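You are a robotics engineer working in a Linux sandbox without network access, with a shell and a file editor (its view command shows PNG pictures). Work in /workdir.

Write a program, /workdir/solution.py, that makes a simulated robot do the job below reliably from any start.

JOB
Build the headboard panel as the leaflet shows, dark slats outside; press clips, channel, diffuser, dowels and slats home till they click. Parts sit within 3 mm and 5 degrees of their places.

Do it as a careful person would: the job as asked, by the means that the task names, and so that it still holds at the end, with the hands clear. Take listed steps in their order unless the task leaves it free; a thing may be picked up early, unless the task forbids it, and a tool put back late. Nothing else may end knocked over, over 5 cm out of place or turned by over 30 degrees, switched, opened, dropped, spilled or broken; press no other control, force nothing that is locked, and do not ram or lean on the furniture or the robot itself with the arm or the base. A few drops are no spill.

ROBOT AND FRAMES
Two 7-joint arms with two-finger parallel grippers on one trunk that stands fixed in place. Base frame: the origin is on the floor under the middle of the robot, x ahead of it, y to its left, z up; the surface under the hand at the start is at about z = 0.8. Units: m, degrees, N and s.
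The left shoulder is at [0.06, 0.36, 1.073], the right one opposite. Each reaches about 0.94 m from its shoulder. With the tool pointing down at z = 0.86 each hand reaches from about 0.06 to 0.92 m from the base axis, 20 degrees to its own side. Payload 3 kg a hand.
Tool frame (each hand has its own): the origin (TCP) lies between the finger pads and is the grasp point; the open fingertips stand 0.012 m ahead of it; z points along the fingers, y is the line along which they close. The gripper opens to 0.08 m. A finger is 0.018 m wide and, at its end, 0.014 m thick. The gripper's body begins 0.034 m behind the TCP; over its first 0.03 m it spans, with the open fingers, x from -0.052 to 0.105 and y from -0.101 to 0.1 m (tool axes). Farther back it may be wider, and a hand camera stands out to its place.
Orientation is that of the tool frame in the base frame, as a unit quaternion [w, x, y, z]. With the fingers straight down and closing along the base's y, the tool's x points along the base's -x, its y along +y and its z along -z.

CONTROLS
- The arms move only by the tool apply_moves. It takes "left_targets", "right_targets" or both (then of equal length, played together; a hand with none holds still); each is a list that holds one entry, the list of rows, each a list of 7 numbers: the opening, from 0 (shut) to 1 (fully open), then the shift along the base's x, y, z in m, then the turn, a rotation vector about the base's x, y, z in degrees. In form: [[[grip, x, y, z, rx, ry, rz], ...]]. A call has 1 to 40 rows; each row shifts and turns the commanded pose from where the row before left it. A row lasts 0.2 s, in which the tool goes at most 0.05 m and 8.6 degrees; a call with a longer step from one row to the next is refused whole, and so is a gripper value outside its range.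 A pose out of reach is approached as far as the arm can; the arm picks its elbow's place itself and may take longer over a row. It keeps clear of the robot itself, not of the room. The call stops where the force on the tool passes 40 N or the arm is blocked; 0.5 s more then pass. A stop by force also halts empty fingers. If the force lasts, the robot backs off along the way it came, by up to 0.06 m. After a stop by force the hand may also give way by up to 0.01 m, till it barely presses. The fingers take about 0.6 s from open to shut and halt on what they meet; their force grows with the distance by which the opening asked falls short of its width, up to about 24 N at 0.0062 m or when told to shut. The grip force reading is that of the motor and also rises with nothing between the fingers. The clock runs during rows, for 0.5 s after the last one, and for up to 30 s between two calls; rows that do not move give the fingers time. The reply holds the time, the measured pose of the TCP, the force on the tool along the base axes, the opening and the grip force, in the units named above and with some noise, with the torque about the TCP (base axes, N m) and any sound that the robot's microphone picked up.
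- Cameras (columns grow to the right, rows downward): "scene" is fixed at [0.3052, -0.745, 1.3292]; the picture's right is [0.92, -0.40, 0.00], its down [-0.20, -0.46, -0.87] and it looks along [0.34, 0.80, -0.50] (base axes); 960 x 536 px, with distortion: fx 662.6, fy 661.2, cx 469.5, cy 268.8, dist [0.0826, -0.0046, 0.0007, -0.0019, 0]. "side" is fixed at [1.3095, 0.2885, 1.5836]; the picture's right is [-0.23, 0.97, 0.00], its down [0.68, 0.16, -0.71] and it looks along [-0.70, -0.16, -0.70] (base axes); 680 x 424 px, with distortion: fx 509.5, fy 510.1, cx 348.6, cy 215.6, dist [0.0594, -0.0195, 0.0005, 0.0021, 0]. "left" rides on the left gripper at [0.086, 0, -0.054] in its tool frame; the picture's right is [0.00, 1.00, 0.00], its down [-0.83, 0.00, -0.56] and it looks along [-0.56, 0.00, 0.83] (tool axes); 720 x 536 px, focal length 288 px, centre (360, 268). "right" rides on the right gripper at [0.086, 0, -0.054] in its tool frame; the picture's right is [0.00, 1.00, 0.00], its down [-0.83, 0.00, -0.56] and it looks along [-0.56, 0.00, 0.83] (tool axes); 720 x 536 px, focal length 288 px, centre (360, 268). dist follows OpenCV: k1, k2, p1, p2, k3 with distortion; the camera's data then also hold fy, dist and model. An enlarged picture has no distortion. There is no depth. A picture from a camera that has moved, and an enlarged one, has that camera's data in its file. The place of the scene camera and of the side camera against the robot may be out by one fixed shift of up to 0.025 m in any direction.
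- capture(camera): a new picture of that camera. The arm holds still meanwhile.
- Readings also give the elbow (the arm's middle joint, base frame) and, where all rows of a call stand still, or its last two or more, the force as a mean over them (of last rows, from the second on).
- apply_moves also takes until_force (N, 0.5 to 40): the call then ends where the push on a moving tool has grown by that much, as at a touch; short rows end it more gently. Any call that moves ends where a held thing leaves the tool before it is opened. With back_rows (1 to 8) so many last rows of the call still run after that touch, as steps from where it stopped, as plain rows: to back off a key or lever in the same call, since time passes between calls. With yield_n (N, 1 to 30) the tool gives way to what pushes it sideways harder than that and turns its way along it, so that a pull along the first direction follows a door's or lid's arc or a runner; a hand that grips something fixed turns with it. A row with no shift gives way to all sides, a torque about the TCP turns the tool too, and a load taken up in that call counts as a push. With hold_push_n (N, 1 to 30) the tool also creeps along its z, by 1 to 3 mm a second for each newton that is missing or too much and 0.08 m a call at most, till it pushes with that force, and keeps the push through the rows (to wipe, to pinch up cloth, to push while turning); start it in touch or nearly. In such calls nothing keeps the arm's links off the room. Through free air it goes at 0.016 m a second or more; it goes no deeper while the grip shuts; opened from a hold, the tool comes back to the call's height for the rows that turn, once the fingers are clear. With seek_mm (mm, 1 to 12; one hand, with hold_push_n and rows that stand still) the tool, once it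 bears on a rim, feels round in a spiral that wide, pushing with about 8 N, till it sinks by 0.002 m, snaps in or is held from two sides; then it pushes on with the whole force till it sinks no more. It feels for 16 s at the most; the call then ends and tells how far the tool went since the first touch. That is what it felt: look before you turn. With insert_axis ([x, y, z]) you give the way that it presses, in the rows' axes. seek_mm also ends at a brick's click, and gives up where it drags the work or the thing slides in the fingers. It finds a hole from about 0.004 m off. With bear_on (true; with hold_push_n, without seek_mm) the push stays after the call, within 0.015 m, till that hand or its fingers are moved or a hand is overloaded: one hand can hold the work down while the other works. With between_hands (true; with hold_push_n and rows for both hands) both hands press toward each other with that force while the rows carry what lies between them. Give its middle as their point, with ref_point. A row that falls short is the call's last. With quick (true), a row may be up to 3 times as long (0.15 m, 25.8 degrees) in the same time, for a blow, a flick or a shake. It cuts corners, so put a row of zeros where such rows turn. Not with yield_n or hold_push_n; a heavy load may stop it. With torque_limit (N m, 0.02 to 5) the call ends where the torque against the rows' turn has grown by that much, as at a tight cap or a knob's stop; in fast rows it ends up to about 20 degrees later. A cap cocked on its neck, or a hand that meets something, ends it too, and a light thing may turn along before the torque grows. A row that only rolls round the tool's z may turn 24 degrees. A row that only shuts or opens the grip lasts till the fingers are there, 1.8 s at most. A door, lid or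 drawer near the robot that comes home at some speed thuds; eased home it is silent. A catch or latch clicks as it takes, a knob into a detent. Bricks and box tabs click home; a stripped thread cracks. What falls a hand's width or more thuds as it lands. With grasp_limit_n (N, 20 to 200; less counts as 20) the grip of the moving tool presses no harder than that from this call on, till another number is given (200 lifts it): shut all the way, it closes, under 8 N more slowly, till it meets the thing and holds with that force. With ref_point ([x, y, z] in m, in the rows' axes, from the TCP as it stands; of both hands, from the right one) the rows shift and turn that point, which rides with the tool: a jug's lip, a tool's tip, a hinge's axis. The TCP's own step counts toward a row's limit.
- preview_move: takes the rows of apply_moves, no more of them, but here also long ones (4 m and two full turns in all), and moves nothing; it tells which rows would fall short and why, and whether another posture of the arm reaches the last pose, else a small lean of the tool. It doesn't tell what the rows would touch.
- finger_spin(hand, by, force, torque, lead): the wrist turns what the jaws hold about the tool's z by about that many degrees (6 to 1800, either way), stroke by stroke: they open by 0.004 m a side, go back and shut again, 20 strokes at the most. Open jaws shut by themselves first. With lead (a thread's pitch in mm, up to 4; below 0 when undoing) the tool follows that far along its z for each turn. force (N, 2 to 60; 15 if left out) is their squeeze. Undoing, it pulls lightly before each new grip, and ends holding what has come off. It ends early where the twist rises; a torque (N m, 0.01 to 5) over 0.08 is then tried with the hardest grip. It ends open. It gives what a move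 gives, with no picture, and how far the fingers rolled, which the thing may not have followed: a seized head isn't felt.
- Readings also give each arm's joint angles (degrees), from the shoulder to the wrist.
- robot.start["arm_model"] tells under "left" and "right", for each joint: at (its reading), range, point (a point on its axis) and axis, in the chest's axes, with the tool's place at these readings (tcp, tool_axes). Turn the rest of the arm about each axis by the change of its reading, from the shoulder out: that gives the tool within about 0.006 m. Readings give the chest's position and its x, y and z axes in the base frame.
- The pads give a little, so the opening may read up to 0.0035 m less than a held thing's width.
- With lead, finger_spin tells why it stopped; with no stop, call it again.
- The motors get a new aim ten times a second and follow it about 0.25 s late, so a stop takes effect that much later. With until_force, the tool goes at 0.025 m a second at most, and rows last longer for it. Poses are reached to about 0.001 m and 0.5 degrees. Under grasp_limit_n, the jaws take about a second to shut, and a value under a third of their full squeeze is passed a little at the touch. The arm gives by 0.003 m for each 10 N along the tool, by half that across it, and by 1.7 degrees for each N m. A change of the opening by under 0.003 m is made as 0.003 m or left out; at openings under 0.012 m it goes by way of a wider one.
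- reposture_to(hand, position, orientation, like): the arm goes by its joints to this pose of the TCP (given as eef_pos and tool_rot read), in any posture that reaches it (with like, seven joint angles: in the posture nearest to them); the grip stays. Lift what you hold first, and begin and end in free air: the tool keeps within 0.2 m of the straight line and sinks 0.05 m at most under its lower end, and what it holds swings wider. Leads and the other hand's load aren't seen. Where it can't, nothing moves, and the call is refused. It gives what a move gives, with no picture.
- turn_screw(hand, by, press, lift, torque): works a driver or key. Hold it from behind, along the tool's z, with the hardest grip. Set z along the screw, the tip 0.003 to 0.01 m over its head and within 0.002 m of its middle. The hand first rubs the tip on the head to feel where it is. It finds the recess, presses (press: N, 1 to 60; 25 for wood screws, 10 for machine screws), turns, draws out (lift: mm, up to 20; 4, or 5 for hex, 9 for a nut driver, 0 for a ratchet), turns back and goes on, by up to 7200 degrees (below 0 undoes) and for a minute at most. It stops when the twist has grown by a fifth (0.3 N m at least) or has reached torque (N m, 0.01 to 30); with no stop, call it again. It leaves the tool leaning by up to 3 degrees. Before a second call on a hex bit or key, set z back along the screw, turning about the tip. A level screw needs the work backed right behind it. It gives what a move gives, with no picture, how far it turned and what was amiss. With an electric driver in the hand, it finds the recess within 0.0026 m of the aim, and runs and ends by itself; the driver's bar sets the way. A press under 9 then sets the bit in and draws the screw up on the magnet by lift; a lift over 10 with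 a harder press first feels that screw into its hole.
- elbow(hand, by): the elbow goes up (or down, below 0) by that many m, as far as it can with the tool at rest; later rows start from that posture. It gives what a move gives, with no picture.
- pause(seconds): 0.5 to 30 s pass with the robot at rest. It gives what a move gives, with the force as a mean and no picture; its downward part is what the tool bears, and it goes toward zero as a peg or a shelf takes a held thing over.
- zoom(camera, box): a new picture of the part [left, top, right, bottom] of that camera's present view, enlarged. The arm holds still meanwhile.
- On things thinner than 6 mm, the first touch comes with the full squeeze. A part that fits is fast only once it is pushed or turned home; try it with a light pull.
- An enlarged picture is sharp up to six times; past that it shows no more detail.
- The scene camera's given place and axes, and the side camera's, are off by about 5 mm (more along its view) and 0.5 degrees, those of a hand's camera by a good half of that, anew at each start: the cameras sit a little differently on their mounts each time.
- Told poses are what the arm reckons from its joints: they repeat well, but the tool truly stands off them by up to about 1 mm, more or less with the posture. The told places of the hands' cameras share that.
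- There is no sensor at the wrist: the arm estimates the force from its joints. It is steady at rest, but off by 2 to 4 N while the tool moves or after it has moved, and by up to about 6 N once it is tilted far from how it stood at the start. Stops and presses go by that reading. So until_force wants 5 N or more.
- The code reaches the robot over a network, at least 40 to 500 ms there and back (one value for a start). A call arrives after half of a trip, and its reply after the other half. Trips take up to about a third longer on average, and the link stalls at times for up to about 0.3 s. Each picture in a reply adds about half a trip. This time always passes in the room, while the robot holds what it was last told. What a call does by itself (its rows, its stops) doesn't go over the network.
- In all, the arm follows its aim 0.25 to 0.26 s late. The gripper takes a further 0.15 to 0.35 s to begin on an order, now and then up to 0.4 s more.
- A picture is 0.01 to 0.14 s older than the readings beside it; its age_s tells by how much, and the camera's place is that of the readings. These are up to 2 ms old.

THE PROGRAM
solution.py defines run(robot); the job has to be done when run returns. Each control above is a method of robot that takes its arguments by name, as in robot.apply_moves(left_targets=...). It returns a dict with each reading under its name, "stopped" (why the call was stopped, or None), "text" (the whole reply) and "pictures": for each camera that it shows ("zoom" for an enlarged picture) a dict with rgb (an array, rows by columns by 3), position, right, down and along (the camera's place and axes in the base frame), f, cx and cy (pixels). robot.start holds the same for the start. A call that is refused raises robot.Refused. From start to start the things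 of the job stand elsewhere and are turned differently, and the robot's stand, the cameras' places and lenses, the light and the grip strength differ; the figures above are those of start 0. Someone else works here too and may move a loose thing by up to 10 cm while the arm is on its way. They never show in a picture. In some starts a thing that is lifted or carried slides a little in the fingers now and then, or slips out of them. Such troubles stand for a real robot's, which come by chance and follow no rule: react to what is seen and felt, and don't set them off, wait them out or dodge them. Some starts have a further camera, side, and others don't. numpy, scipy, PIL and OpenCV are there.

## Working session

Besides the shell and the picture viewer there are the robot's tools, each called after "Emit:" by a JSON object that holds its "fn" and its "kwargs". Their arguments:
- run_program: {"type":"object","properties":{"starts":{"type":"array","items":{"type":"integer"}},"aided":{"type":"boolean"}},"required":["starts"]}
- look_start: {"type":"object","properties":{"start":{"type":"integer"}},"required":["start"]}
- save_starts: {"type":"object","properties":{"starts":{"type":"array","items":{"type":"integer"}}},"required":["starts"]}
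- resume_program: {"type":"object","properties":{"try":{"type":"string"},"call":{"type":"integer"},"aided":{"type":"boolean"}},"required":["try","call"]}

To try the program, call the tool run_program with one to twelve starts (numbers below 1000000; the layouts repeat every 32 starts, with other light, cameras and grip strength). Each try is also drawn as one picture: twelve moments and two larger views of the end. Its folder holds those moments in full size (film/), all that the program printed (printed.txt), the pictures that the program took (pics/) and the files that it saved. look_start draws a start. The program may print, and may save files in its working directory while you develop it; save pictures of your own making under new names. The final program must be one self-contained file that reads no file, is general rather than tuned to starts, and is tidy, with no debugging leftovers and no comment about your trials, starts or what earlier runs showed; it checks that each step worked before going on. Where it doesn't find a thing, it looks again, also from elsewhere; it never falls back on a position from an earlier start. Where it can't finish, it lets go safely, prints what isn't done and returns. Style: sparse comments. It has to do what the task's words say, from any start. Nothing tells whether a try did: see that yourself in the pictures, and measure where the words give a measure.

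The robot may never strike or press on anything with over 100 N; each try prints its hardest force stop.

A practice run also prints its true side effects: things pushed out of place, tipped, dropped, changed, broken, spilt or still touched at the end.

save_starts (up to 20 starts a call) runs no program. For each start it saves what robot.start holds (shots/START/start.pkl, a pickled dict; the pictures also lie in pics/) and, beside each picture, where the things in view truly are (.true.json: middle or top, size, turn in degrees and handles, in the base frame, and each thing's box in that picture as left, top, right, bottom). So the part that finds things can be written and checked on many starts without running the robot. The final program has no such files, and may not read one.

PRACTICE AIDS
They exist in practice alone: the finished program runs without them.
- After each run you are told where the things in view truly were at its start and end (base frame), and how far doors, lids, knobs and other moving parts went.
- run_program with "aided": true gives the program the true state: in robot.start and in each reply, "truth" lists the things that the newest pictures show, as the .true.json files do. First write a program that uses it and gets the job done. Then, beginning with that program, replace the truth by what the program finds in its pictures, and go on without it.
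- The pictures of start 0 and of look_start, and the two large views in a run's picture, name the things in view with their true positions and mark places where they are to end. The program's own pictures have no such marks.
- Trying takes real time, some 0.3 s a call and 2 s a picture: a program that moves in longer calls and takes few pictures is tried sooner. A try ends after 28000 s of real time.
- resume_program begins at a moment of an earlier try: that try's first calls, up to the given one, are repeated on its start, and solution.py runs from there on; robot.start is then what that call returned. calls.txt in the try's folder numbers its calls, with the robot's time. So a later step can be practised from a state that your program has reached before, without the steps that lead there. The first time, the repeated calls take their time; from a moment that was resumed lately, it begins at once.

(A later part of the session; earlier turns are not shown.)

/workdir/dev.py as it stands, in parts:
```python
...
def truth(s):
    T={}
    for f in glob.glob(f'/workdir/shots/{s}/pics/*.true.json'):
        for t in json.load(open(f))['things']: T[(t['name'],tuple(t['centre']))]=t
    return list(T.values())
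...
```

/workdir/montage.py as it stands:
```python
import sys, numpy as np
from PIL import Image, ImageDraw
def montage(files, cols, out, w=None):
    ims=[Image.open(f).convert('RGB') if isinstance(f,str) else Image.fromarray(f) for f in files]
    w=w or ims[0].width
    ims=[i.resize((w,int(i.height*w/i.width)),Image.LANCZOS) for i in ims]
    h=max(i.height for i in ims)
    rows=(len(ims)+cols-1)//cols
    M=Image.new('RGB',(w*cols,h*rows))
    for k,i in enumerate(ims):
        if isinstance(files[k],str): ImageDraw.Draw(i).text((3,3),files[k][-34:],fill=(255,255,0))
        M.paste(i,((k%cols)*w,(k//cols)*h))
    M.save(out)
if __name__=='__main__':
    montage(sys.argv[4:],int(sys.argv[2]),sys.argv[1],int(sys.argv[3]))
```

```bash
cd /workdir; ls; cat build.sh; cat src/a_core.py src/b_fit.py
```

```text
__pycache__
build.sh
cal1.py
cal2.py
cal3.py
cal4.py
cal5.py
calib_0.pkl
dev.py
dims.py
ex1.py
ex2.py
ex_head.py
ex_util.py
lib.py
m.png
m2.png
montage.py
pics
runs
shots
solution.py
src
start0
v1.py
v2.py
#!/bin/bash
# build.sh [extra files]: concatenates src/[a-y]_*.py and extras into solution.py
cd /workdir; cat src/[a-y]_*.py "$@" > solution.py; cp solution.py lib.py; python3 -m py_compile solution.py
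"""Assembles the headboard panel: rails, clips, channel, diode bar, diffuser, dowels, slats."""
import cv2
import numpy as np
from scipy import ndimage as ndi
from scipy.optimize import least_squares
from scipy.spatial.transform import Rotation

MM = 1e-3
UP = np.array([0.0, 0.0, 1.0])
DOWN = np.diag([-1.0, 1.0, -1.0])
TIP = 12.4 * MM
LENS = np.array([0.086, 0.0, -0.054])
LENS_AXES = np.array([[0, 1, 0], [-0.82682, 0, -0.56246], [-0.56246, 0, 0.82682]]).T
WIDTH, HEIGHT = 720, 536


class Trouble(Exception):
    pass


def vec(*values):
    return np.array(values, float)


def unit(v):
    return v / np.maximum(np.linalg.norm(v, axis=-1, keepdims=True), 1e-12)


def turn(rotvec):
    return Rotation.from_rotvec(rotvec, degrees=True).as_matrix()


def rotvec(R):
    return Rotation.from_matrix(R).as_rotvec(degrees=True)


def rx(angle):
    return turn([angle, 0, 0])


def ry(angle):
    return turn([0, angle, 0])


def rz(angle):
    return turn([0, 0, angle])


def wrap(angle, period=360.0):
    return (angle + period / 2) % period - period / 2


def heading(v):
    return np.degrees(np.arctan2(v[1], v[0]))


class Pose:
    def __init__(self, p, R=np.eye(3)):
        self.p, self.R = np.array(p, float), np.array(R, float)

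    def __matmul__(self, other):
        if isinstance(other, Pose):
            return Pose(self.p + self.R @ other.p, self.R @ other.R)
        return np.asarray(other) @ self.R.T + self.p

    def inv(self):
        return Pose(-self.R.T @ self.p, self.R.T)

    def moved(self, shift):
        return Pose(self.p + shift, self.R)

    @property
    def yaw(self):
        return heading(self.R[:, 0])


def downward(p, yaw=0.0, tilt=0.0):
    """Tool pose with the fingers down; a positive tilt lifts the camera."""
    return Pose(p, rz(yaw) @ ry(tilt) @ DOWN)


class View:
    """A hand camera's picture together with the pose of that hand."""

    def __init__(self, picture, tool, hand):
        self.rgb = picture["rgb"]
        self.f, self.centre = picture["f"], vec(picture["cx"], picture["cy"]) - 0.5
        self.tool, self.opening = tool, hand.width
        self.camera = tool @ hand.mount
        self.cache = {}

    def project(self, points):
        q = (points - self.camera.p) @ self.camera.R
        depth = np.maximum(q[..., 2], 1e-3)
        return self.centre + self.f * q[..., :2] / depth[..., None], depth

    def inside(self, uv, margin=2):
        return ((uv > margin) & (uv < vec(WIDTH, HEIGHT) - 1 - margin)).all(-1)

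    def ray(self, uv):
        d = (np.asarray(uv, float) - self.centre) / self.f
        return np.concatenate([d, np.ones_like(d[..., :1])], -1) @ self.camera.R.T

    def on_level(self, uv, z):
        d = self.ray(uv)
        return self.camera.p + d * (z - self.camera.p[2]) / d[..., 2:]

    def smooth(self, sigma):
        key = round(max(sigma, 0.6), 1)
        if key not in self.cache:
            self.cache[key] = cv2.GaussianBlur(self.rgb.astype(np.float32), (0, 0), key)
        return self.cache[key]


def sample(image, uv):
    flat = uv.reshape(-1, 2).astype(np.float32)
    count = len(flat)
    flat = np.resize(flat, (count // 1024 + 1, 1024, 2))
    out = cv2.remap(image, flat, None, cv2.INTER_LINEAR, borderMode=cv2.BORDER_REPLICATE)
    return out.reshape((-1,) + image.shape[2:])[:count].reshape(uv.shape[:-1] + image.shape[2:])


def level_grid(low, high, step, z):
    xs, ys = np.arange(low[0], high[0], step), np.arange(low[1], high[1], step)
    return np.stack([*np.meshgrid(xs, ys, indexing="ij"), np.full((len(xs), len(ys)), z)], -1)


def blocked(points, eye, middles, halves):
    """Whether the line of sight from each point to the eye passes through one of the boxes."""
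    if not len(middles):
        return np.zeros(len(points), bool)
    d = (eye - points)[:, None]
    d = np.where(abs(d) < 1e-9, 1e-9, d)
    a, b = (middles - halves - points[:, None]) / d, (middles + halves - points[:, None]) / d
    enter, leave = np.minimum(a, b).max(-1), np.maximum(a, b).min(-1)
    return ((enter < leave) & (leave > 0) & (enter < 1)).any(1)


def behind_fingers(view, points, margin=0.3 * MM):
    w = view.opening / 2 / MM
    boxes = MM * np.array([box for s in (-1, 1) for box in (
        (0, s * (w + 7), 2, 9, 6.6, 8), (0, s * (w + 12), -10, 9.5, 6, 4), (0, s * (w + 18), -26, 11, 10, 12))])
    local = view.tool.inv()
    return blocked(local @ points, local @ view.camera.p, boxes[:, :3], boxes[:, 3:] + margin)


class Shape:
    """Edge model in mm, x along the part: boxes with rounded edges, holes along z, or a rod."""

    def __init__(self, name, size, boxes=None, bevel=0.3, holes=(), rod=False):
        self.name, self.size, self.rod = name, MM * vec(*size), rod
        boxes = np.array([(0, 0, 0, *size, bevel)] if boxes is None else boxes, float) * MM
        self.middles, self.halves, self.bevels = boxes[:, :3], boxes[:, 3:6] / 2, boxes[:, 6]
        self.holes = np.array(holes, float).reshape(-1, 4) * MM
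        self.corners = np.array([[x, y, z] for x in (-.5, .5) for y in (-.5, .5) for z in (-.5, .5)]) * self.size
        rows = []
        for middle, half, radius in zip(self.middles, self.halves, self.bevels):
            for along, a, b in (np.roll(np.eye(3), -k, 0) for k in range(3)):
                reach = half @ along - radius
                count = int(np.clip(np.sqrt(abs(reach) / MM) * 3, 1, 30))
                for t in (np.arange(count) + 0.5) / count * 2 - 1:
                    for u, v in ((a, b), (a, -b), (-a, b), (-a, -b)):
                        core = middle + along * t * reach + (u + v) * (half - radius)
                        rows.append([*core, *along, *u, *v, radius])
        self.rows = np.array(rows)

    def edges(self, eye):
        """Points and directions of the edges seen from the eye, in the part's frame."""
        if self.rod:
            return self.rod_edges(eye)
        core, along, u, v, radius = np.split(self.rows, [3, 6, 9, 12], 1)
        fu, fv = ((eye - core) * u).sum(1, keepdims=True), ((eye - core) * v).sum(1, keepdims=True)
        crease = (fu > 0) & (fv > 0)
        normal = unit(np.where(crease, u + v, abs(fv) * u + abs(fu) * v))
        keep = (((fu > 0) | (fv > 0)) & ~(crease & (radius > 1.5 * MM)))[:, 0]
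        points, along = (core + radius * normal)[keep], along[keep]
        outside = points + 0.3 * MM * normal[keep]
        for x, radius, low, high in self.holes:
            ring, tangent = circle(20)
            ring = vec(x, 0, high if eye[2] > 0 else low) + radius * ring
            points, along = np.r_[points, ring], np.r_[along, tangent]
            outside = np.r_[outside, ring + 0.3 * MM * np.sign(eye[2]) * UP]
        seen = ~blocked(outside, eye, self.middles, self.halves - 0.3 * self.bevels[:, None])
        return points[seen], along[seen]

    def rod_edges(self, eye):
        half, radius, chamfer = self.size[0] / 2, self.size[1] / 2, self.bevels[0]
        across = vec(0, eye[1], eye[2])
        cosine = radius / np.linalg.norm(across)
        toward = unit(across)
        aside = np.cross([1, 0, 0], toward) * np.sqrt(1 - cosine ** 2)
        xs = np.linspace(-1, 1, 12)[:, None] * vec(half - 2 * chamfer, 0, 0)
        points = [xs + radius * (cosine * toward + s * aside) for s in (-1, 1)]
        along = [np.tile(vec(1, 0, 0), (24, 1))]
        ring, tangent = (np.roll(a, 1, 1) for a in circle(24))
        for s in (-1, 1):
            for x, r, flat in ((half, radius - chamfer, True), (half - chamfer, radius, False)):
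                rim = vec(s * x, 0, 0) + r * ring
                sight = unit(eye - rim)
                end, side = s * sight[:, 0], (sight * ring).sum(1)
                seen = (end + side > 0) & (end < 0) if flat else (end + side > 0) != (side > 0)
                seen |= flat & (end > 0)
                points.append(rim[seen])
                along.append(tangent[seen])
        return np.concatenate(points), np.concatenate(along)


def circle(count):
    a = np.linspace(0, 2 * np.pi, count, endpoint=False)
    return np.stack([np.cos(a), np.sin(a), 0 * a], -1), np.stack([-np.sin(a), np.cos(a), 0 * a], -1)


def seek_edges(view, points, along, reach):
    """For each model point the nearest strong edge across it: its pixel, normal and weight."""
    uv, depth = view.project(points)
    tangent = unit(view.project(points + 0.1 * MM * along)[0] - uv)
    normal = tangent[:, ::-1] * [1, -1]
    scale = view.f / depth
    span = np.maximum(reach * scale, 2.5)
    steps = np.linspace(-1, 1, 21)
    sigma = max(np.median(span) / 8, 0.8)
    line = uv[:, None] + normal[:, None] * (span[:, None] * steps)[..., None]
    image = view.smooth(2 ** (round(2 * np.log2(sigma)) / 2))
    colour = np.sqrt(sum(sample(image, line + tangent[:, None] * k * 1.5 * sigma) for k in (-1, 0, 1)) / 3 + 4)
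    slope = np.linalg.norm(np.gradient(colour, axis=1), axis=-1) * (10 * sigma / span)[:, None]
    peak = (slope[:, 1:-1] >= slope[:, :-2]) & (slope[:, 1:-1] >= slope[:, 2:])
    k = 1 + (peak * slope[:, 1:-1] * np.exp(-1.5 * steps[1:-1] ** 2)).argmax(1)
    a, b, c = (slope[np.arange(len(k)), k + d] for d in (-1, 0, 1))
    offset = (steps[k] + 0.1 * np.clip((a - c) / (2 * (a - 2 * b + c) - 1e-9), -0.5, 0.5)) * span
    weight = peak.any(1) * b ** 2 / (b ** 2 + 0.12 ** 2) * view.inside(line[:, 0]) * view.inside(line[:, -1])
    return uv + normal * offset[:, None], normal, weight


def visible_edges(shape, pose, view):
    points, along = shape.edges(pose.inv() @ view.camera.p)
    points, along = pose @ points, along @ pose.R.T
    seen = view.inside(view.project(points)[0], 4) & ~behind_fingers(view, points)
    return points[seen], along[seen]


def fit_pose(shape, pose, views, reaches=(3, 1.5, 0.8, 0.5), slack=(20, 20, 20, 20, 20, 20), prior=None):
    """Refines a pose on the pictures' edges; slack (mm, degrees, own axes) ties it to the prior.

    Returns the pose and the share of the model's edges that were found.
    """
    prior = prior or pose
    stiffness = np.diag(1 / vec(*slack) ** 2)
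    quality = 0.0
    for reach in np.repeat(reaches, 2):
        J, gaps, weights = [], [], []
        for view in views:
            points, along = visible_edges(shape, pose, view)
            if len(points) < 5:
                continue
            target, normal, weight = seek_edges(view, points, along, reach * MM)
            uv, depth = view.project(points)
            slant = ((uv - view.centre) * normal).sum(1, keepdims=True) / view.f
            push = np.c_[normal, -slant] @ view.camera.R.T @ prior.R
            lever = (points - pose.p) @ prior.R / MM
            J.append(np.c_[push, np.radians(np.cross(lever, push))])
            gaps.append(((target - uv) * normal).sum(1) * depth / view.f / MM)
            weights.append(weight)
        if not J:
            return pose, 0.0
        J, gaps, weights = map(np.concatenate, (J, gaps, weights))
        drift = np.r_[(pose.p - prior.p) @ prior.R / MM, rotvec(prior.R.T @ pose.R)]
        step = np.zeros(6)
        for _ in range(4):
            w = weights / (1 + ((gaps - J @ step) / (0.35 * reach)) ** 2) / (0.6 * reach) ** 2
            step = np.linalg.solve(J.T @ (w[:, None] * J) + stiffness, J.T @ (w * gaps) - stiffness @ drift)
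        pose = Pose(pose.p + prior.R @ step[:3] * MM, turn(prior.R @ step[3:]) @ pose.R)
        quality = np.mean(weights * np.exp(-((gaps - J @ step) / max(0.4, reach / 2)) ** 2))
    return pose, quality


RAIL = Shape("rail", (250, 22, 22), holes=[(x, 4, -11, 11) for x in (-80, 80)])
CLIP = Shape("clip", (16, 22.6, 16), [(0, 0, -6, 16, 18.6, 4, 0.5), (0, -10.3, 0, 16, 2, 16, 0.6),
                                      (0, 10.3, 0, 16, 2, 16, 0.6)], holes=[(0, 3.5, -8, -4)])
CHANNEL = Shape("channel", (190, 18, 15), [(0, 0, -6.5, 190, 14, 2, 0.4), (0, -8, 0, 190, 2, 15, 0.5),
                                           (0, 8, 0, 190, 2, 15, 0.5)])
BAR = Shape("diode bar", (186, 12, 8), bevel=1.0)
DIFFUSER = Shape("diffuser", (190, 18, 13), [(0, 0, 1.5, 190, 18, 10, 3.0), (0, 0, -4, 188, 13.4, 5, 1.0)])
DOWEL = Shape("dowel", (30, 10, 10), bevel=1.2, rod=True)
PALE = Shape("pale slat", (190, 30, 18), holes=[(x, 6, -9, 9) for x in (-60, 60)])
DARK = Shape("dark slat", (190, 30, 18), holes=[(x, 6, -9, 9) for x in (-60, 60)])
```

```bash
cd /workdir; cat src/c_hand.py src/d_board.py src/f_job.py ex_util.py dev.py
```

```text
class Hand:
    """One arm; keeps track of its commanded pose and of its camera's mount."""

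    def __init__(self, robot, name):
        self.robot, self.name = robot, name
        self.side = 1 if name == "left" else -1
        self.shoulder = vec(*robot.start["chest position"]) + robot.start["arm_model"][name]["point"][0]
        self.mount = Pose(LENS, LENS_AXES)
        self.grip, self.clicks = 1.0, 0
        self.read(robot.start)
        self.aim = self.pose

    def read(self, reply):
        w, x, y, z = reply[self.name + "_tool_rot"]
        self.pose = Pose(reply[self.name + "_eef_pos"], Rotation.from_quat([x, y, z, w]).as_matrix())
        self.width = reply[self.name + "_gripper_width"]
        self.force = vec(*reply[self.name + "_wrist_force"])
        self.joints = reply[self.name + "_joint angles"]
        self.stopped, self.text = reply["stopped"], reply["text"]
        self.clicks += self.text.count("click")

    def azimuth(self, p):
        return heading(p - self.shoulder)

    def roll_for(self, p, yaw):
        """Angle of the last joint with the fingers down at this place."""
        return self.side * (yaw - self.azimuth(p))

    @property
    def yaw(self):
        rough = self.azimuth(self.pose.p) + self.side * self.joints[6]
        return rough + wrap(heading(self.pose.R[:, 1]) - 90 - rough)

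    def yaw_for(self, pose):
        """The pose's yaw, unwrapped into the last joint's range, or None."""
        for extra in (0, -360, 360):
            yaw = wrap(heading(pose.R[:, 1]) - 90) + extra
            if -198 < self.roll_for(pose.p, yaw) < 108:
                return yaw
        return None

    def stretch(self, pose):
        """Distance from the shoulder to the wrist; the arm is straight at 0.719 m."""
        flange = pose.p - 0.207 * pose.R[:, 2] - self.shoulder
        along = flange @ pose.R[:, 2]
        return np.hypot(np.linalg.norm(flange - along * pose.R[:, 2]) - 0.088, along)

    def reaches(self, pose, limit=0.700):
        return self.stretch(pose) < limit and self.yaw_for(pose) is not None

    def rows_to(self, start, goal, step, yaw_change=0.0):
        swing = rotvec(goal.R @ (rz(yaw_change) @ start.R).T)
        count = int(max(1, np.ceil(np.linalg.norm(goal.p - start.p) / step),
                        np.ceil((abs(yaw_change) + np.linalg.norm(swing)) / 8)))
        rows, last = [], start.R
        for k in range(1, count + 1):
            R = rz(yaw_change * k / count) @ turn(rz(-yaw_change) @ swing * k / count) @ start.R
            rows.append([self.grip, *((goal.p - start.p) / count), *rotvec(R @ last.T)])
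            last = R
        return rows

    def play(self, rows, **options):
        for first in range(0, len(rows), 40):
            part = [[float(v) for v in row] for row in rows[first:first + 40]]
            self.read(self.robot.apply_moves(**{self.name + "_targets": [part]}, **options))
            if self.stopped:
                self.aim = self.pose
                return False
            for row in part:
                self.aim = Pose(self.aim.p + row[1:4], turn(row[4:]) @ self.aim.R)
        return True

    def go(self, *goals, step=0.04, **options):
        rows, start, yaw = [], self.aim, self.yaw
        for goal in goals:
            new_yaw = self.yaw_for(goal)
            change = 0.0 if new_yaw is None or abs(new_yaw - yaw) < 30 else new_yaw - yaw
            rows += self.rows_to(start, goal, step, change)
            start, yaw = goal, yaw if new_yaw is None else new_yaw
        done = self.play(rows, **options)
        if done and np.linalg.norm(self.pose.p - self.aim.p) > 2.5 * MM:
            self.aim = self.pose
            done = self.play(self.rows_to(self.aim, goals[-1], step), **options)
        return done

    def wait(self, seconds=0.5):
        self.read(self.robot.pause(seconds=seconds))

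    def set_opening(self, width, **options):
        self.grip = float(np.clip(width / 0.08, 0, 1))
        self.play([[self.grip] + [0] * 6] * 3, **options)

    def look(self, points=None, margin=0.0):
        """A picture, enlarged round the given points."""
        box = None
        if points is not None:
            camera = self.pose @ self.mount
            q = (np.reshape(points, (-1, 3)) - camera.p) @ camera.R
            depth = np.maximum(q[:, 2:], 0.02)
            uv, pad = vec(WIDTH, HEIGHT) / 2 + 288.1 * q[:, :2] / depth, 288.1 * margin / depth
            low = np.clip((uv - pad).min(0), 0, [WIDTH, HEIGHT])
            high = np.clip((uv + pad).max(0), 0, [WIDTH, HEIGHT])
            share = max(((high - low) / [WIDTH, HEIGHT]).max(), 1 / 6)
            if share < 0.9:
                size = share * vec(WIDTH, HEIGHT)
                corner = np.clip((low + high - size) / 2, 0, vec(WIDTH, HEIGHT) - size)
                box = [float(v) for v in (*corner, *(corner + size))]
        if box is None:
            picture = self.robot.capture(camera=self.name)["pictures"][self.name]
        else:
            picture = self.robot.zoom(camera=self.name, box=box)["pictures"]["zoom"]
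        axes = np.array([picture["right"], picture["down"], picture["along"]]).T
        view = View(picture, Pose(self.pose.p, Rotation.from_matrix(axes @ LENS_AXES.T).as_matrix()), self)
        view.told = Pose(picture["position"], axes); view.read = self.pose; view.joints = self.joints  # DEV
        return view


RINGS = MM * np.array([[x, y, 0] for x in (-60, 60) for y in (-104, -52, 52, 104)], float)


def ring_map(view, grid, step):
    radius = np.hypot(*np.mgrid[-12:13, -12:13]) * step
    size = int(10.5 * MM / step)
    template = (abs(radius - 6.7 * MM) < 1.2 * MM).astype(np.float32)[12 - size:13 + size, 12 - size:13 + size]
    uv = view.project(grid)[0]
    rgb = sample(view.smooth(0.7), uv) * view.inside(uv)[..., None]
    warm = np.pad(rgb[..., 0] - 0.6 * rgb[..., 2], size, mode="edge").astype(np.float32)
    return cv2.matchTemplate(warm, template, cv2.TM_CCOEFF_NORMED)


def find_board(view):
    """Rough pose of the board from the pattern of its eight ringed holes."""
    z, step = 0.827, 1.0 * MM
    grid = level_grid((0.25, -0.45), (0.95, 0.45), step, z)
    score = ring_map(view, grid, step)
    peaks = (score == ndi.maximum_filter(score, 15)) & (score > 0.45)
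    spots = (grid[peaks] @ [1, 1j, 0])[np.argsort(-score[peaks])[:40]]
    pattern, best = RINGS @ [1, 1j, 0], (5, None, None)
    for a in spots:
        for b in spots:
            for i, j in ((0, 2), (1, 3), (4, 6), (5, 7)):
                scale = (b - a) / (pattern[j] - pattern[i])
                if 0.85 < abs(scale) < 1.15 and scale.real > 0:
                    gaps = abs(a + (pattern - pattern[i])[:, None] * scale - spots).min(1)
                    votes = np.clip(1 - (gaps / (6 * MM)) ** 2, 0, 1).sum()
                    if votes > best[0]:
                        best = (votes, a - pattern[i] * scale, scale)
    if best[1] is None:
        return None
    _, middle, scale = best
    eye = view.camera.p
    return Pose(eye + (vec(middle.real, middle.imag, z) - eye) / abs(scale), rz(np.angle(scale, deg=True)))


def find_ring(view, guess, search=8 * MM):
    """Pixel of a ring's centre, from its outer edge, or None."""
    step, half = 0.9 * MM, search + 10 * MM
    if not view.inside(view.project(guess)[0]):
        return None
    grid = level_grid(guess - half, guess + half, step, guess[2])
    score = ring_map(view, grid, step) * (np.linalg.norm(grid - guess, axis=-1) < search)
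    if score.max() < 0.5:
        return None
    centre = grid.reshape(-1, 3)[score.argmax()]
    angles = np.linspace(0, 2 * np.pi, 48, endpoint=False)
    out = np.stack([np.cos(angles), np.sin(angles), 0 * angles], -1)
    radii = np.arange(6.3, 10.0, 0.05) * MM
    terms = np.c_[out[:, :2], np.ones(48)]
    for _ in range(3):
        uv = view.project(centre + out[:, None] * radii[:, None])[0]
        if not view.inside(uv).all():
            return None
        fall = -np.diff(ndi.gaussian_filter1d(sample(view.smooth(0.7), uv)[..., 0], 4, axis=1), axis=1)
        fall = np.maximum(fall - 0.5 * fall.max(1, keepdims=True), 0) + 1e-9
        edge = fall @ (radii[1:] + radii[:-1]) / 2 / fall.sum(1)
        fit = np.linalg.lstsq(terms, edge, rcond=None)[0]
        centre = centre + [fit[0], fit[1], 0]
    return view.project(centre)[0] if np.std(edge - terms @ fit) < 0.25 * MM else None


def finger_edges(opening):
    """Edges of the fingertips on their faces toward the camera, in the tool frame."""
    points, along = [], []
    for s in (-1, 1):
        for y in (9.25, 14.2):
            points += [(9, s * (opening / 2 / MM + y), z) for z in np.linspace(-4, 7, 8)]
            along += [(0, 0, 1)] * 8
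        points += [(9, s * (opening / 2 / MM + y), 9.57) for y in np.linspace(10.2, 13, 8)]
        along += [(0, 1, 0)] * 8
    return MM * np.array(points), np.array(along, float)


def solve_mount(board, board_views, finger_views):
    """Camera mount and board pose that explain the rings and the fingertips in the pictures."""
    rings = []
    for view in board_views:
        found = [(ring, find_ring(view, board @ ring, 14 * MM)) for ring in RINGS]
        found = [pair for pair in found if pair[1] is not None]
        if len(found) >= 4:
            rings.append((view, *map(np.array, zip(*found))))
    if len(rings) < 4:
        raise Trouble("the board's holes are not seen well enough")
    tips = []

    def errors(x):
        mount = Pose(LENS + x[:3] * MM, turn(x[3:6]) @ LENS_AXES)
        pose = Pose(board.p + x[6:9] * MM, turn(x[9:]) @ board.R)
        for view in board_views + finger_views:
            view.camera = view.tool @ mount
        out = []
        for view, points, pixels in rings:
            uv, depth = view.project(pose @ points)
            out.append(((uv - pixels) * depth[:, None] / view.f / MM).ravel())
        for view, points, pixels, normal, weight in tips:
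            uv, depth = view.project(points)
            out.append(((uv - pixels) * normal).sum(1) * weight * depth / view.f / MM)
        return np.concatenate(out)

    x = least_squares(errors, np.zeros(12)).x
    for reach in (2.0, 1.0, 0.5):
        errors(x)
        tips = []
        for view in finger_views:
            points, along = finger_edges(view.opening)
            points = view.tool @ points
            tips.append((view, points, *seek_edges(view, points, along @ view.tool.R.T, reach * MM)))
        x = least_squares(errors, x, loss="soft_l1", f_scale=0.2).x
    spread = np.median(abs(errors(x)))
    return (Pose(LENS + x[:3] * MM, turn(x[3:6]) @ LENS_AXES),
            Pose(board.p + x[6:9] * MM, rz(x[11]) @ board.R), spread)


def calibrate(hand):
    """Finds the board with this hand and measures how its camera truly sits."""
    s, board = hand.side, None
    for x, y in ((0.48, 0.06), (0.56, 0.12), (0.42, 0.0), (0.58, 0.0)):
        hand.go(downward((x, s * y, 1.10)))
        board = find_board(hand.look())
        if board is not None:
            break
    else:
        raise Trouble("the board is not found")
    views, tips = [], []
    for shift, yaw, tilt in (((-.03, 0, .17), 0, 0), ((0, s * .03, .15), -s * 70, 0), ((-.03, s * .03, .15), s * 50, 0),
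                             ((-.05, s * .04, .13), 0, -22), ((-.06, s * .05, .14), 0, 15), ((-.05, s * .04, .10), 0, 0)):
        hand.go(downward(board.p + shift, yaw, tilt))
        hand.wait()
        views.append(hand.look(board @ RINGS, 0.025))
    for opening in (0.03, 0.07):
        hand.set_opening(opening)
        hand.wait()
        tips.append(hand.look(hand.pose @ finger_edges(opening)[0], 0.012))
    hand.set_opening(0.08)
    hand.mount, hand.board, spread = solve_mount(board, views, tips)
    if spread > 0.3:
        raise Trouble("the %s camera cannot be calibrated" % hand.name)


import pickle,os,sys
def dump(o,n): pickle.dump(o,open(n,'wb'))
def pack(v,tag,h):
    return dict(tag=tag,hand=h.name,rgb=v.rgb,f=v.f,cx=v.centre[0]+.5,cy=v.centre[1]+.5,tp=v.tool.p,tR=v.tool.R,op=v.opening,mp=h.mount.p,mR=h.mount.R)
def show(p): return '%s yaw %.1f rv %s'%(np.round(p.p*1e3,1),p.yaw,np.round(rotvec(rz(-p.yaw)@p.R)[:2],1))
LOG=open('log.txt','w',buffering=1)
def log(*a): print(*a,file=LOG)
def setup(robot,key):
    L,R=Hand(robot,'left'),Hand(robot,'right'); f='/workdir/calib_%s.pkl'%key
    if os.path.exists(f):
        for h,c in zip((L,R),pickle.load(open(f,'rb'))): h.mount=Pose(*c[:2]); h.board=Pose(*c[2:])
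    else:
        for h in (L,R): h.go(downward([.42,h.side*.42,1.10]))
        for h in (R,L):
            calibrate(h); h.go(downward([.42,h.side*.42,1.10]))
        dump([(h.mount.p,h.mount.R,h.board.p,h.board.R) for h in (L,R)],'calib.pkl')
    return L,R
import pickle,glob,json,sys
import numpy as np
src=''.join(open(f).read() for f in sorted(glob.glob('/workdir/src/[a-y]_*.py')))
exec(compile(src,'/workdir/solution.py','exec'),globals())
from montage import montage
np.set_printoptions(precision=2,suppress=True,linewidth=170)
class H0:
    def __init__(s,w,m): s.width=w; s.mount=m
def unpack(d,mount=None):
    v=View(d,Pose(d['tp'],d['tR']),H0(d['op'],mount or (Pose(d['mp'],d['mR']) if 'mp' in d else Pose(LENS,LENS_AXES)))); v.d=d; return v
def truth(s):
    T={}
    for f in glob.glob(f'/workdir/shots/{s}/pics/*.true.json'):
        for t in json.load(open(f))['things']: T[(t['name'],tuple(t['centre']))]=t
    return list(T.values())
def overlay(v,items,r=1):
    im=v.rgb.copy()
    for sh,p in items:
        P,T=visible_edges(sh,p,v)
        for u in v.project(P)[0]: cv2.circle(im,(int(round(u[0]*4)),int(round(u[1]*4))),r*4+2,(255,0,255),-1,cv2.LINE_AA,2)
    return im
def told_view(png,mount,w=.08):
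    from PIL import Image
    j=json.load(open(png[:-3]+'json')); j['rgb']=np.array(Image.open(png).convert('RGB'))
    R=Rotation.from_matrix(np.array([j['right'],j['down'],j['along']]).T@LENS_AXES.T).as_matrix()
    return View(j,Pose(j['position']-R@LENS,R),H0(w,mount))
def show(p): return '%s yaw %.1f rv %s'%(np.round(p.p*1e3,1),p.yaw,np.round(rotvec(rz(-p.yaw)@p.R)[:2],1))
```

View /workdir/start0/pics/000_scene.png

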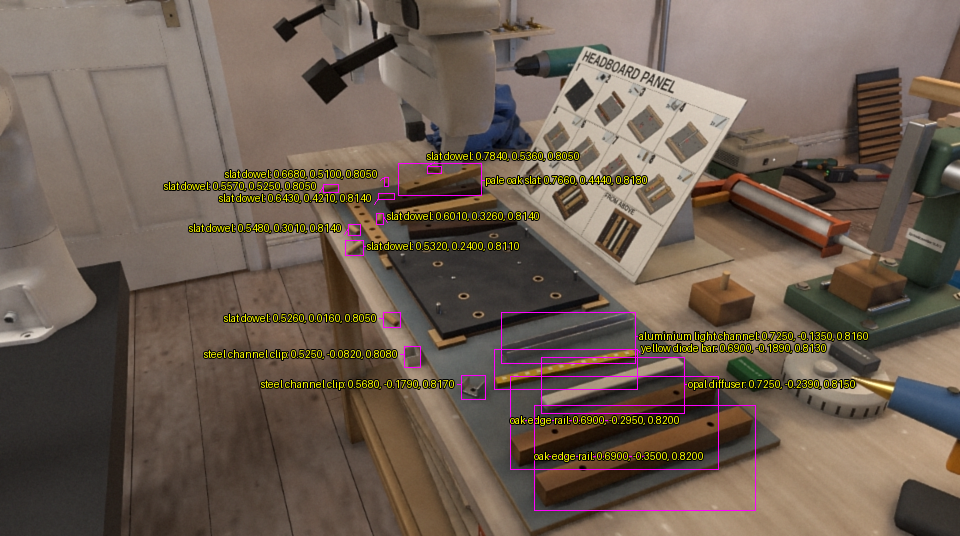

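```bash
cd /workdir; python3 -c "
from dev import *
for t in truth(0): print(t)
for t in truth(2): print(t['name'],t['centre'],t.get('turn'),t.get('size'))
" | cut -c1-330; cat ex2.py; cat dims.py
```

```text
{'name': 'oak edge rail', 'centre': [0.69, -0.295, 0.82], 'size': [0.25, 0.022, 0.022], 'yaw': 0.0, 'tilt': 0, 'foot_top_z': [0.809, 0.831]}
{'name': 'oak edge rail', 'centre': [0.69, -0.35, 0.82], 'size': [0.25, 0.022, 0.022], 'yaw': 0.0, 'tilt': 0, 'foot_top_z': [0.809, 0.831]}
{'name': 'yellow diode bar', 'centre': [0.69, -0.189, 0.813], 'size': [0.012, 0.186, 0.008], 'yaw': -96.0, 'tilt': 0, 'foot_top_z': [0.809, 0.817]}
{'name': 'steel channel clip', 'centre': [0.525, -0.082, 0.808], 'size': [0.023, 0.016, 0.016], 'yaw': -97.0, 'tilt': 90, 'foot_top_z': [0.8, 0.816]}
{'name': 'steel channel clip', 'centre': [0.568, -0.179, 0.817], 'size': [0.023, 0.016, 0.016], 'yaw': -54.0, 'tilt': 0, 'foot_top_z': [0.809, 0.825]}
{'name': 'aluminium light channel', 'centre': [0.725, -0.135, 0.816], 'size': [0.018, 0.19, 0.015], 'yaw': -90.0, 'tilt': 0, 'foot_top_z': [0.809, 0.824], 'box': [0, 258, 53, 330]}
{'name': 'opal diffuser', 'centre': [0.725, -0.239, 0.815], 'size': [0.018, 0.19, 0.013], 'yaw': -90.0, 'tilt': 0, 'foot_top_z': [0.809, 0.822]}
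{'name': 'slat dowel', 'centre': [0.557, 0.525, 0.805], 'size': [0.01, 0.01, 0.03], 'yaw': 105.0, 'tilt': 90, 'foot_top_z': [0.8, 0.81], 'box': [514, 130, 526, 161]}
{'name': 'slat dowel', 'centre': [0.784, 0.536, 0.805], 'size': [0.01, 0.01, 0.03], 'yaw': 42.0, 'tilt': 90, 'foot_top_z': [0.8, 0.81], 'box': [469, 298, 490, 313]}
{'name': 'slat dowel', 'centre': [0.643, 0.421, 0.814], 'size': [0.01, 0.01, 0.03], 'yaw': 80.0, 'tilt': 90, 'foot_top_z': [0.808, 0.82], 'box': [409, 210, 423, 235]}
{'name': 'slat dowel', 'centre': [0.668, 0.51, 0.805], 'size': [0.01, 0.01, 0.03], 'yaw': 162.0, 'tilt': 90, 'foot_top_z': [0.8, 0.81], 'box': [468, 231, 493, 244]}
{'name': 'slat dowel', 'centre': [0.532, 0.24, 0.811], 'size': [0.01, 0.01, 0.03], 'yaw': 143.0, 'tilt': 117, 'foot_top_z': [0.798, 0.823], 'box': [241, 102, 254, 136]}
{'name': 'slat dowel', 'centre': [0.548, 0.301, 0.814], 'size': [0.01, 0.01, 0.03], 'yaw': 14.0, 'tilt': 90, 'foot_top_z': [0.808, 0.82], 'box': [294, 129, 325, 146]}
{'name': 'slat dowel', 'centre': [0.601, 0.326, 0.814], 'size': [0.01, 0.01, 0.03], 'yaw': -22.0, 'tilt': 90, 'foot_top_z': [0.808, 0.82], 'box': [322, 179, 349, 197]}
{'name': 'slat dowel', 'centre': [0.526, 0.016, 0.805], 'size': [0.01, 0.01, 0.03], 'yaw': 16.0, 'tilt': 90, 'foot_top_z': [0.8, 0.81], 'box': [8, 101, 43, 120]}
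{'name': 'pale oak slat', 'centre': [0.766, 0.444, 0.818], 'size': [0.03, 0.19, 0.018], 'yaw': 106.0, 'tilt': 0, 'foot_top_z': [0.809, 0.827], 'box': [398, 241, 441, 350]}
oak edge rail [0.54, -0.345, 0.82] None [0.25, 0.022, 0.022]
oak edge rail [0.488, -0.398, 0.82] None [0.25, 0.022, 0.022]
yellow diode bar [0.575, -0.237, 0.813] None [0.012, 0.186, 0.008]
steel channel clip [0.382, -0.331, 0.814] None [0.023, 0.016, 0.016]
steel channel clip [0.425, -0.26, 0.817] None [0.023, 0.016, 0.016]
aluminium light channel [0.575, -0.185, 0.816] None [0.018, 0.19, 0.015]
opal diffuser [0.575, -0.289, 0.815] None [0.018, 0.19, 0.013]
slat dowel [0.479, 0.292, 0.814] None [0.01, 0.01, 0.03]
slat dowel [0.517, 0.336, 0.814] None [0.01, 0.01, 0.03]
slat dowel [0.459, 0.345, 0.814] None [0.01, 0.01, 0.03]
slat dowel [0.393, 0.327, 0.814] None [0.01, 0.01, 0.03]
slat dowel [0.378, 0.364, 0.805] None [0.01, 0.01, 0.03]
slat dowel [0.425, 0.229, 0.824] None [0.01, 0.01, 0.03]
slat dowel [0.455, 0.165, 0.814] None [0.01, 0.01, 0.03]
slat dowel [0.368, 0.116, 0.805] None [0.01, 0.01, 0.03]
pale oak slat [0.667, 0.396, 0.818] None [0.03, 0.19, 0.018]
def run(robot):
    L,R=setup(robot,'0'); D=[]
    def views(h,tag,pts,m,offs=((.06,0,.09),(-.0,.06,.08),(.03,-.06,.08))):
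        c=np.mean(np.reshape(pts,(-1,3)),0)
        for o in offs:
            h.go(downward(c+o)); h.wait(); D.append(pack(h.look(pts,m),tag,h))
    views(R,'clip',[.568,-.179,.817],.02)
    views(R,'channel',[.645,-.135,.817],.025)
    views(R,'bar',[.612,-.181,.817],.025)
    views(R,'diffuser',[.645,-.239,.817],.025)
    views(R,'rail',[.595,-.295,.82],.04)
    views(R,'pin',[.582,-.03,.835],.02)
    views(R,'stud',[.635,.05,.83],.015)
    views(R,'ring',[.63,-.002,.827],.015,((.09,0,.07),(.06,0,.07),(.03,0,.07)))
    R.go(downward([.42,-.42,1.1]))
    views(L,'dowel',[.601,.326,.814],.025)
    views(L,'slat',[.655,.31,.818],.04)
    views(L,'rack',[.575,.22,.818],.06)
    views(L,'leaf',[.88,.35,.88],.2,((-.2,.1,.15),(-.2,.2,.15),(-.1,.25,.15)))
    dump(D,'D.pkl')
from dev import *
D=pickle.load(open(f'runs/007_start0/D.pkl','rb'))
def go(tag,make,d,pose,slack):
    V=[unpack(x) for x in D if x['tag']==tag]; d=np.array(d,float); prior=pose
    for it in range(6):
        sh=make(*d); pose,Q=fit_pose(sh,pose,V,reaches=(2,1,.5) if it<2 else (.6,.4),slack=slack,prior=prior)
        obs=[]
        for v in V:
            eye=pose.inv()@v.camera.p; P,T=sh.edges(eye); dP=[]
            for k in range(len(d)):
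                for e in(1e-3,-1e-3):
                    P2=make(*(d+np.eye(len(d))[k]*e)).edges(eye)[0]
                    if len(P2)==len(P): dP.append((P2-P)/e); break
                else: dP.append(P*0)
            m=v.inside(v.project(pose@P)[0],8)&~behind_fingers(v,pose@P)
            obs.append((v,P[m],np.array(dP)[:,m],*seek_edges(v,pose@P[m],T[m]@pose.R.T,(1 if it<2 else .5)*MM)))
        def res(x):
            r=[]
            for v,P,dP,t,n,w in obs:
                q=Pose(pose.p+x[:3]*MM,pose.R)@(P+np.tensordot(x[3:],dP,1)); uv,z=v.project(q)
                r.append(((uv-t)*n).sum(1)*z/v.f/MM*w)
            return np.concatenate(r+[x[3:]*.15])
        x=least_squares(res,np.zeros(3+len(d)),loss='cauchy',f_scale=.15).x; d=d+x[3:]; pose=pose.moved(x[:3]*MM)
    print(tag,d,show(pose),'%.2f'%Q)
    return [overlay(v,[(make(*d),pose)]) for v in V]
o=[]
go('clip',lambda L,W,H,t,b,r:Shape('',(L,W,H),[(0,0,-H/2+b/2,L,W-2*t,b,.5),(0,-(W-t)/2,0,L,t,H,.6),(0,(W-t)/2,0,L,t,H,.6)],holes=[(0,r,-H/2,b-H/2)]),(16,22.6,16,2,4,3.5),Pose([.568,-.179,.817],rz(36)),(5,5,5,.1,.1,3))
go('channel',lambda W,H,t,b:Shape('',(190,W,H),[(0,0,-H/2+b/2,190,W-2*t,b,.4),(0,-(W-t)/2,0,190,t,H,.5),(0,(W-t)/2,0,190,t,H,.5)]),(18,15,1.6,1.6),Pose([.725,-.135,.8165]),(5,5,5,.1,.1,3))
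go('bar',lambda W,H:Shape('',(186,W,H),bevel=1),(12,8),Pose([.69,-.189,.813],rz(-6)),(5,5,5,.1,.1,3))
o+=go('diffuser',lambda W,h,r,w,l:Shape('',(190,W,13),[(0,0,6.5-h/2,190,W,h,r),(0,0,-4,l,w,5,1)]),(18,10,3,13.4,188),Pose([.725,-.239,.8155]),(5,5,5,.1,.1,3))[::2]
go('rail',lambda W,H,x,r:Shape('',(250,W,H),holes=[(-x,r,-H/2,H/2)]),(22,22,80,4),Pose([.69,-.295,.82]),(5,5,5,.1,.1,3))
go('slat',lambda W,H,x,r:Shape('',(190,W,H),holes=[(-x,r,-H/2,H/2)]),(30,18,60,6),Pose([.725,.31,.818]),(5,5,5,.1,.1,3))
go('dowel',lambda L,W,c:Shape('',(L,W,W),bevel=c,rod=True),(30,10,1.2),Pose([.601,.326,.814],rz(68)),(5,5,5,.1,.1,3))
o+=go('rack',lambda L,W,H,x,p,r:Shape('',(L,W,H),holes=[(x+k*p,r,-H/2,H/2) for k in range(8)]),(265,26,10,-120,34.5,6),Pose([.575,.33,.814],rz(90)),(5,5,5,.1,.1,3))[:1]
o+=go('pin',lambda L,W,c:Shape('',(L,W,W),bevel=c,rod=True),(16,6,1),Pose([.582,-.03,.835],ry(90)),(5,5,5,.1,.1,.1))[:2]
o+=go('stud',lambda L,W,c:Shape('',(L,W,W),bevel=c,rod=True),(5,6,1),Pose([.635,.05,.829],ry(90)),(5,5,5,.1,.1,.1))[1:2]
o+=[d['rgb'] for d in D if d['tag']=='ring'][::2]
o+=[d['rgb'] for d in D if d['tag']=='leaf'][1:2]
montage(o,3,'m.png',520)
```

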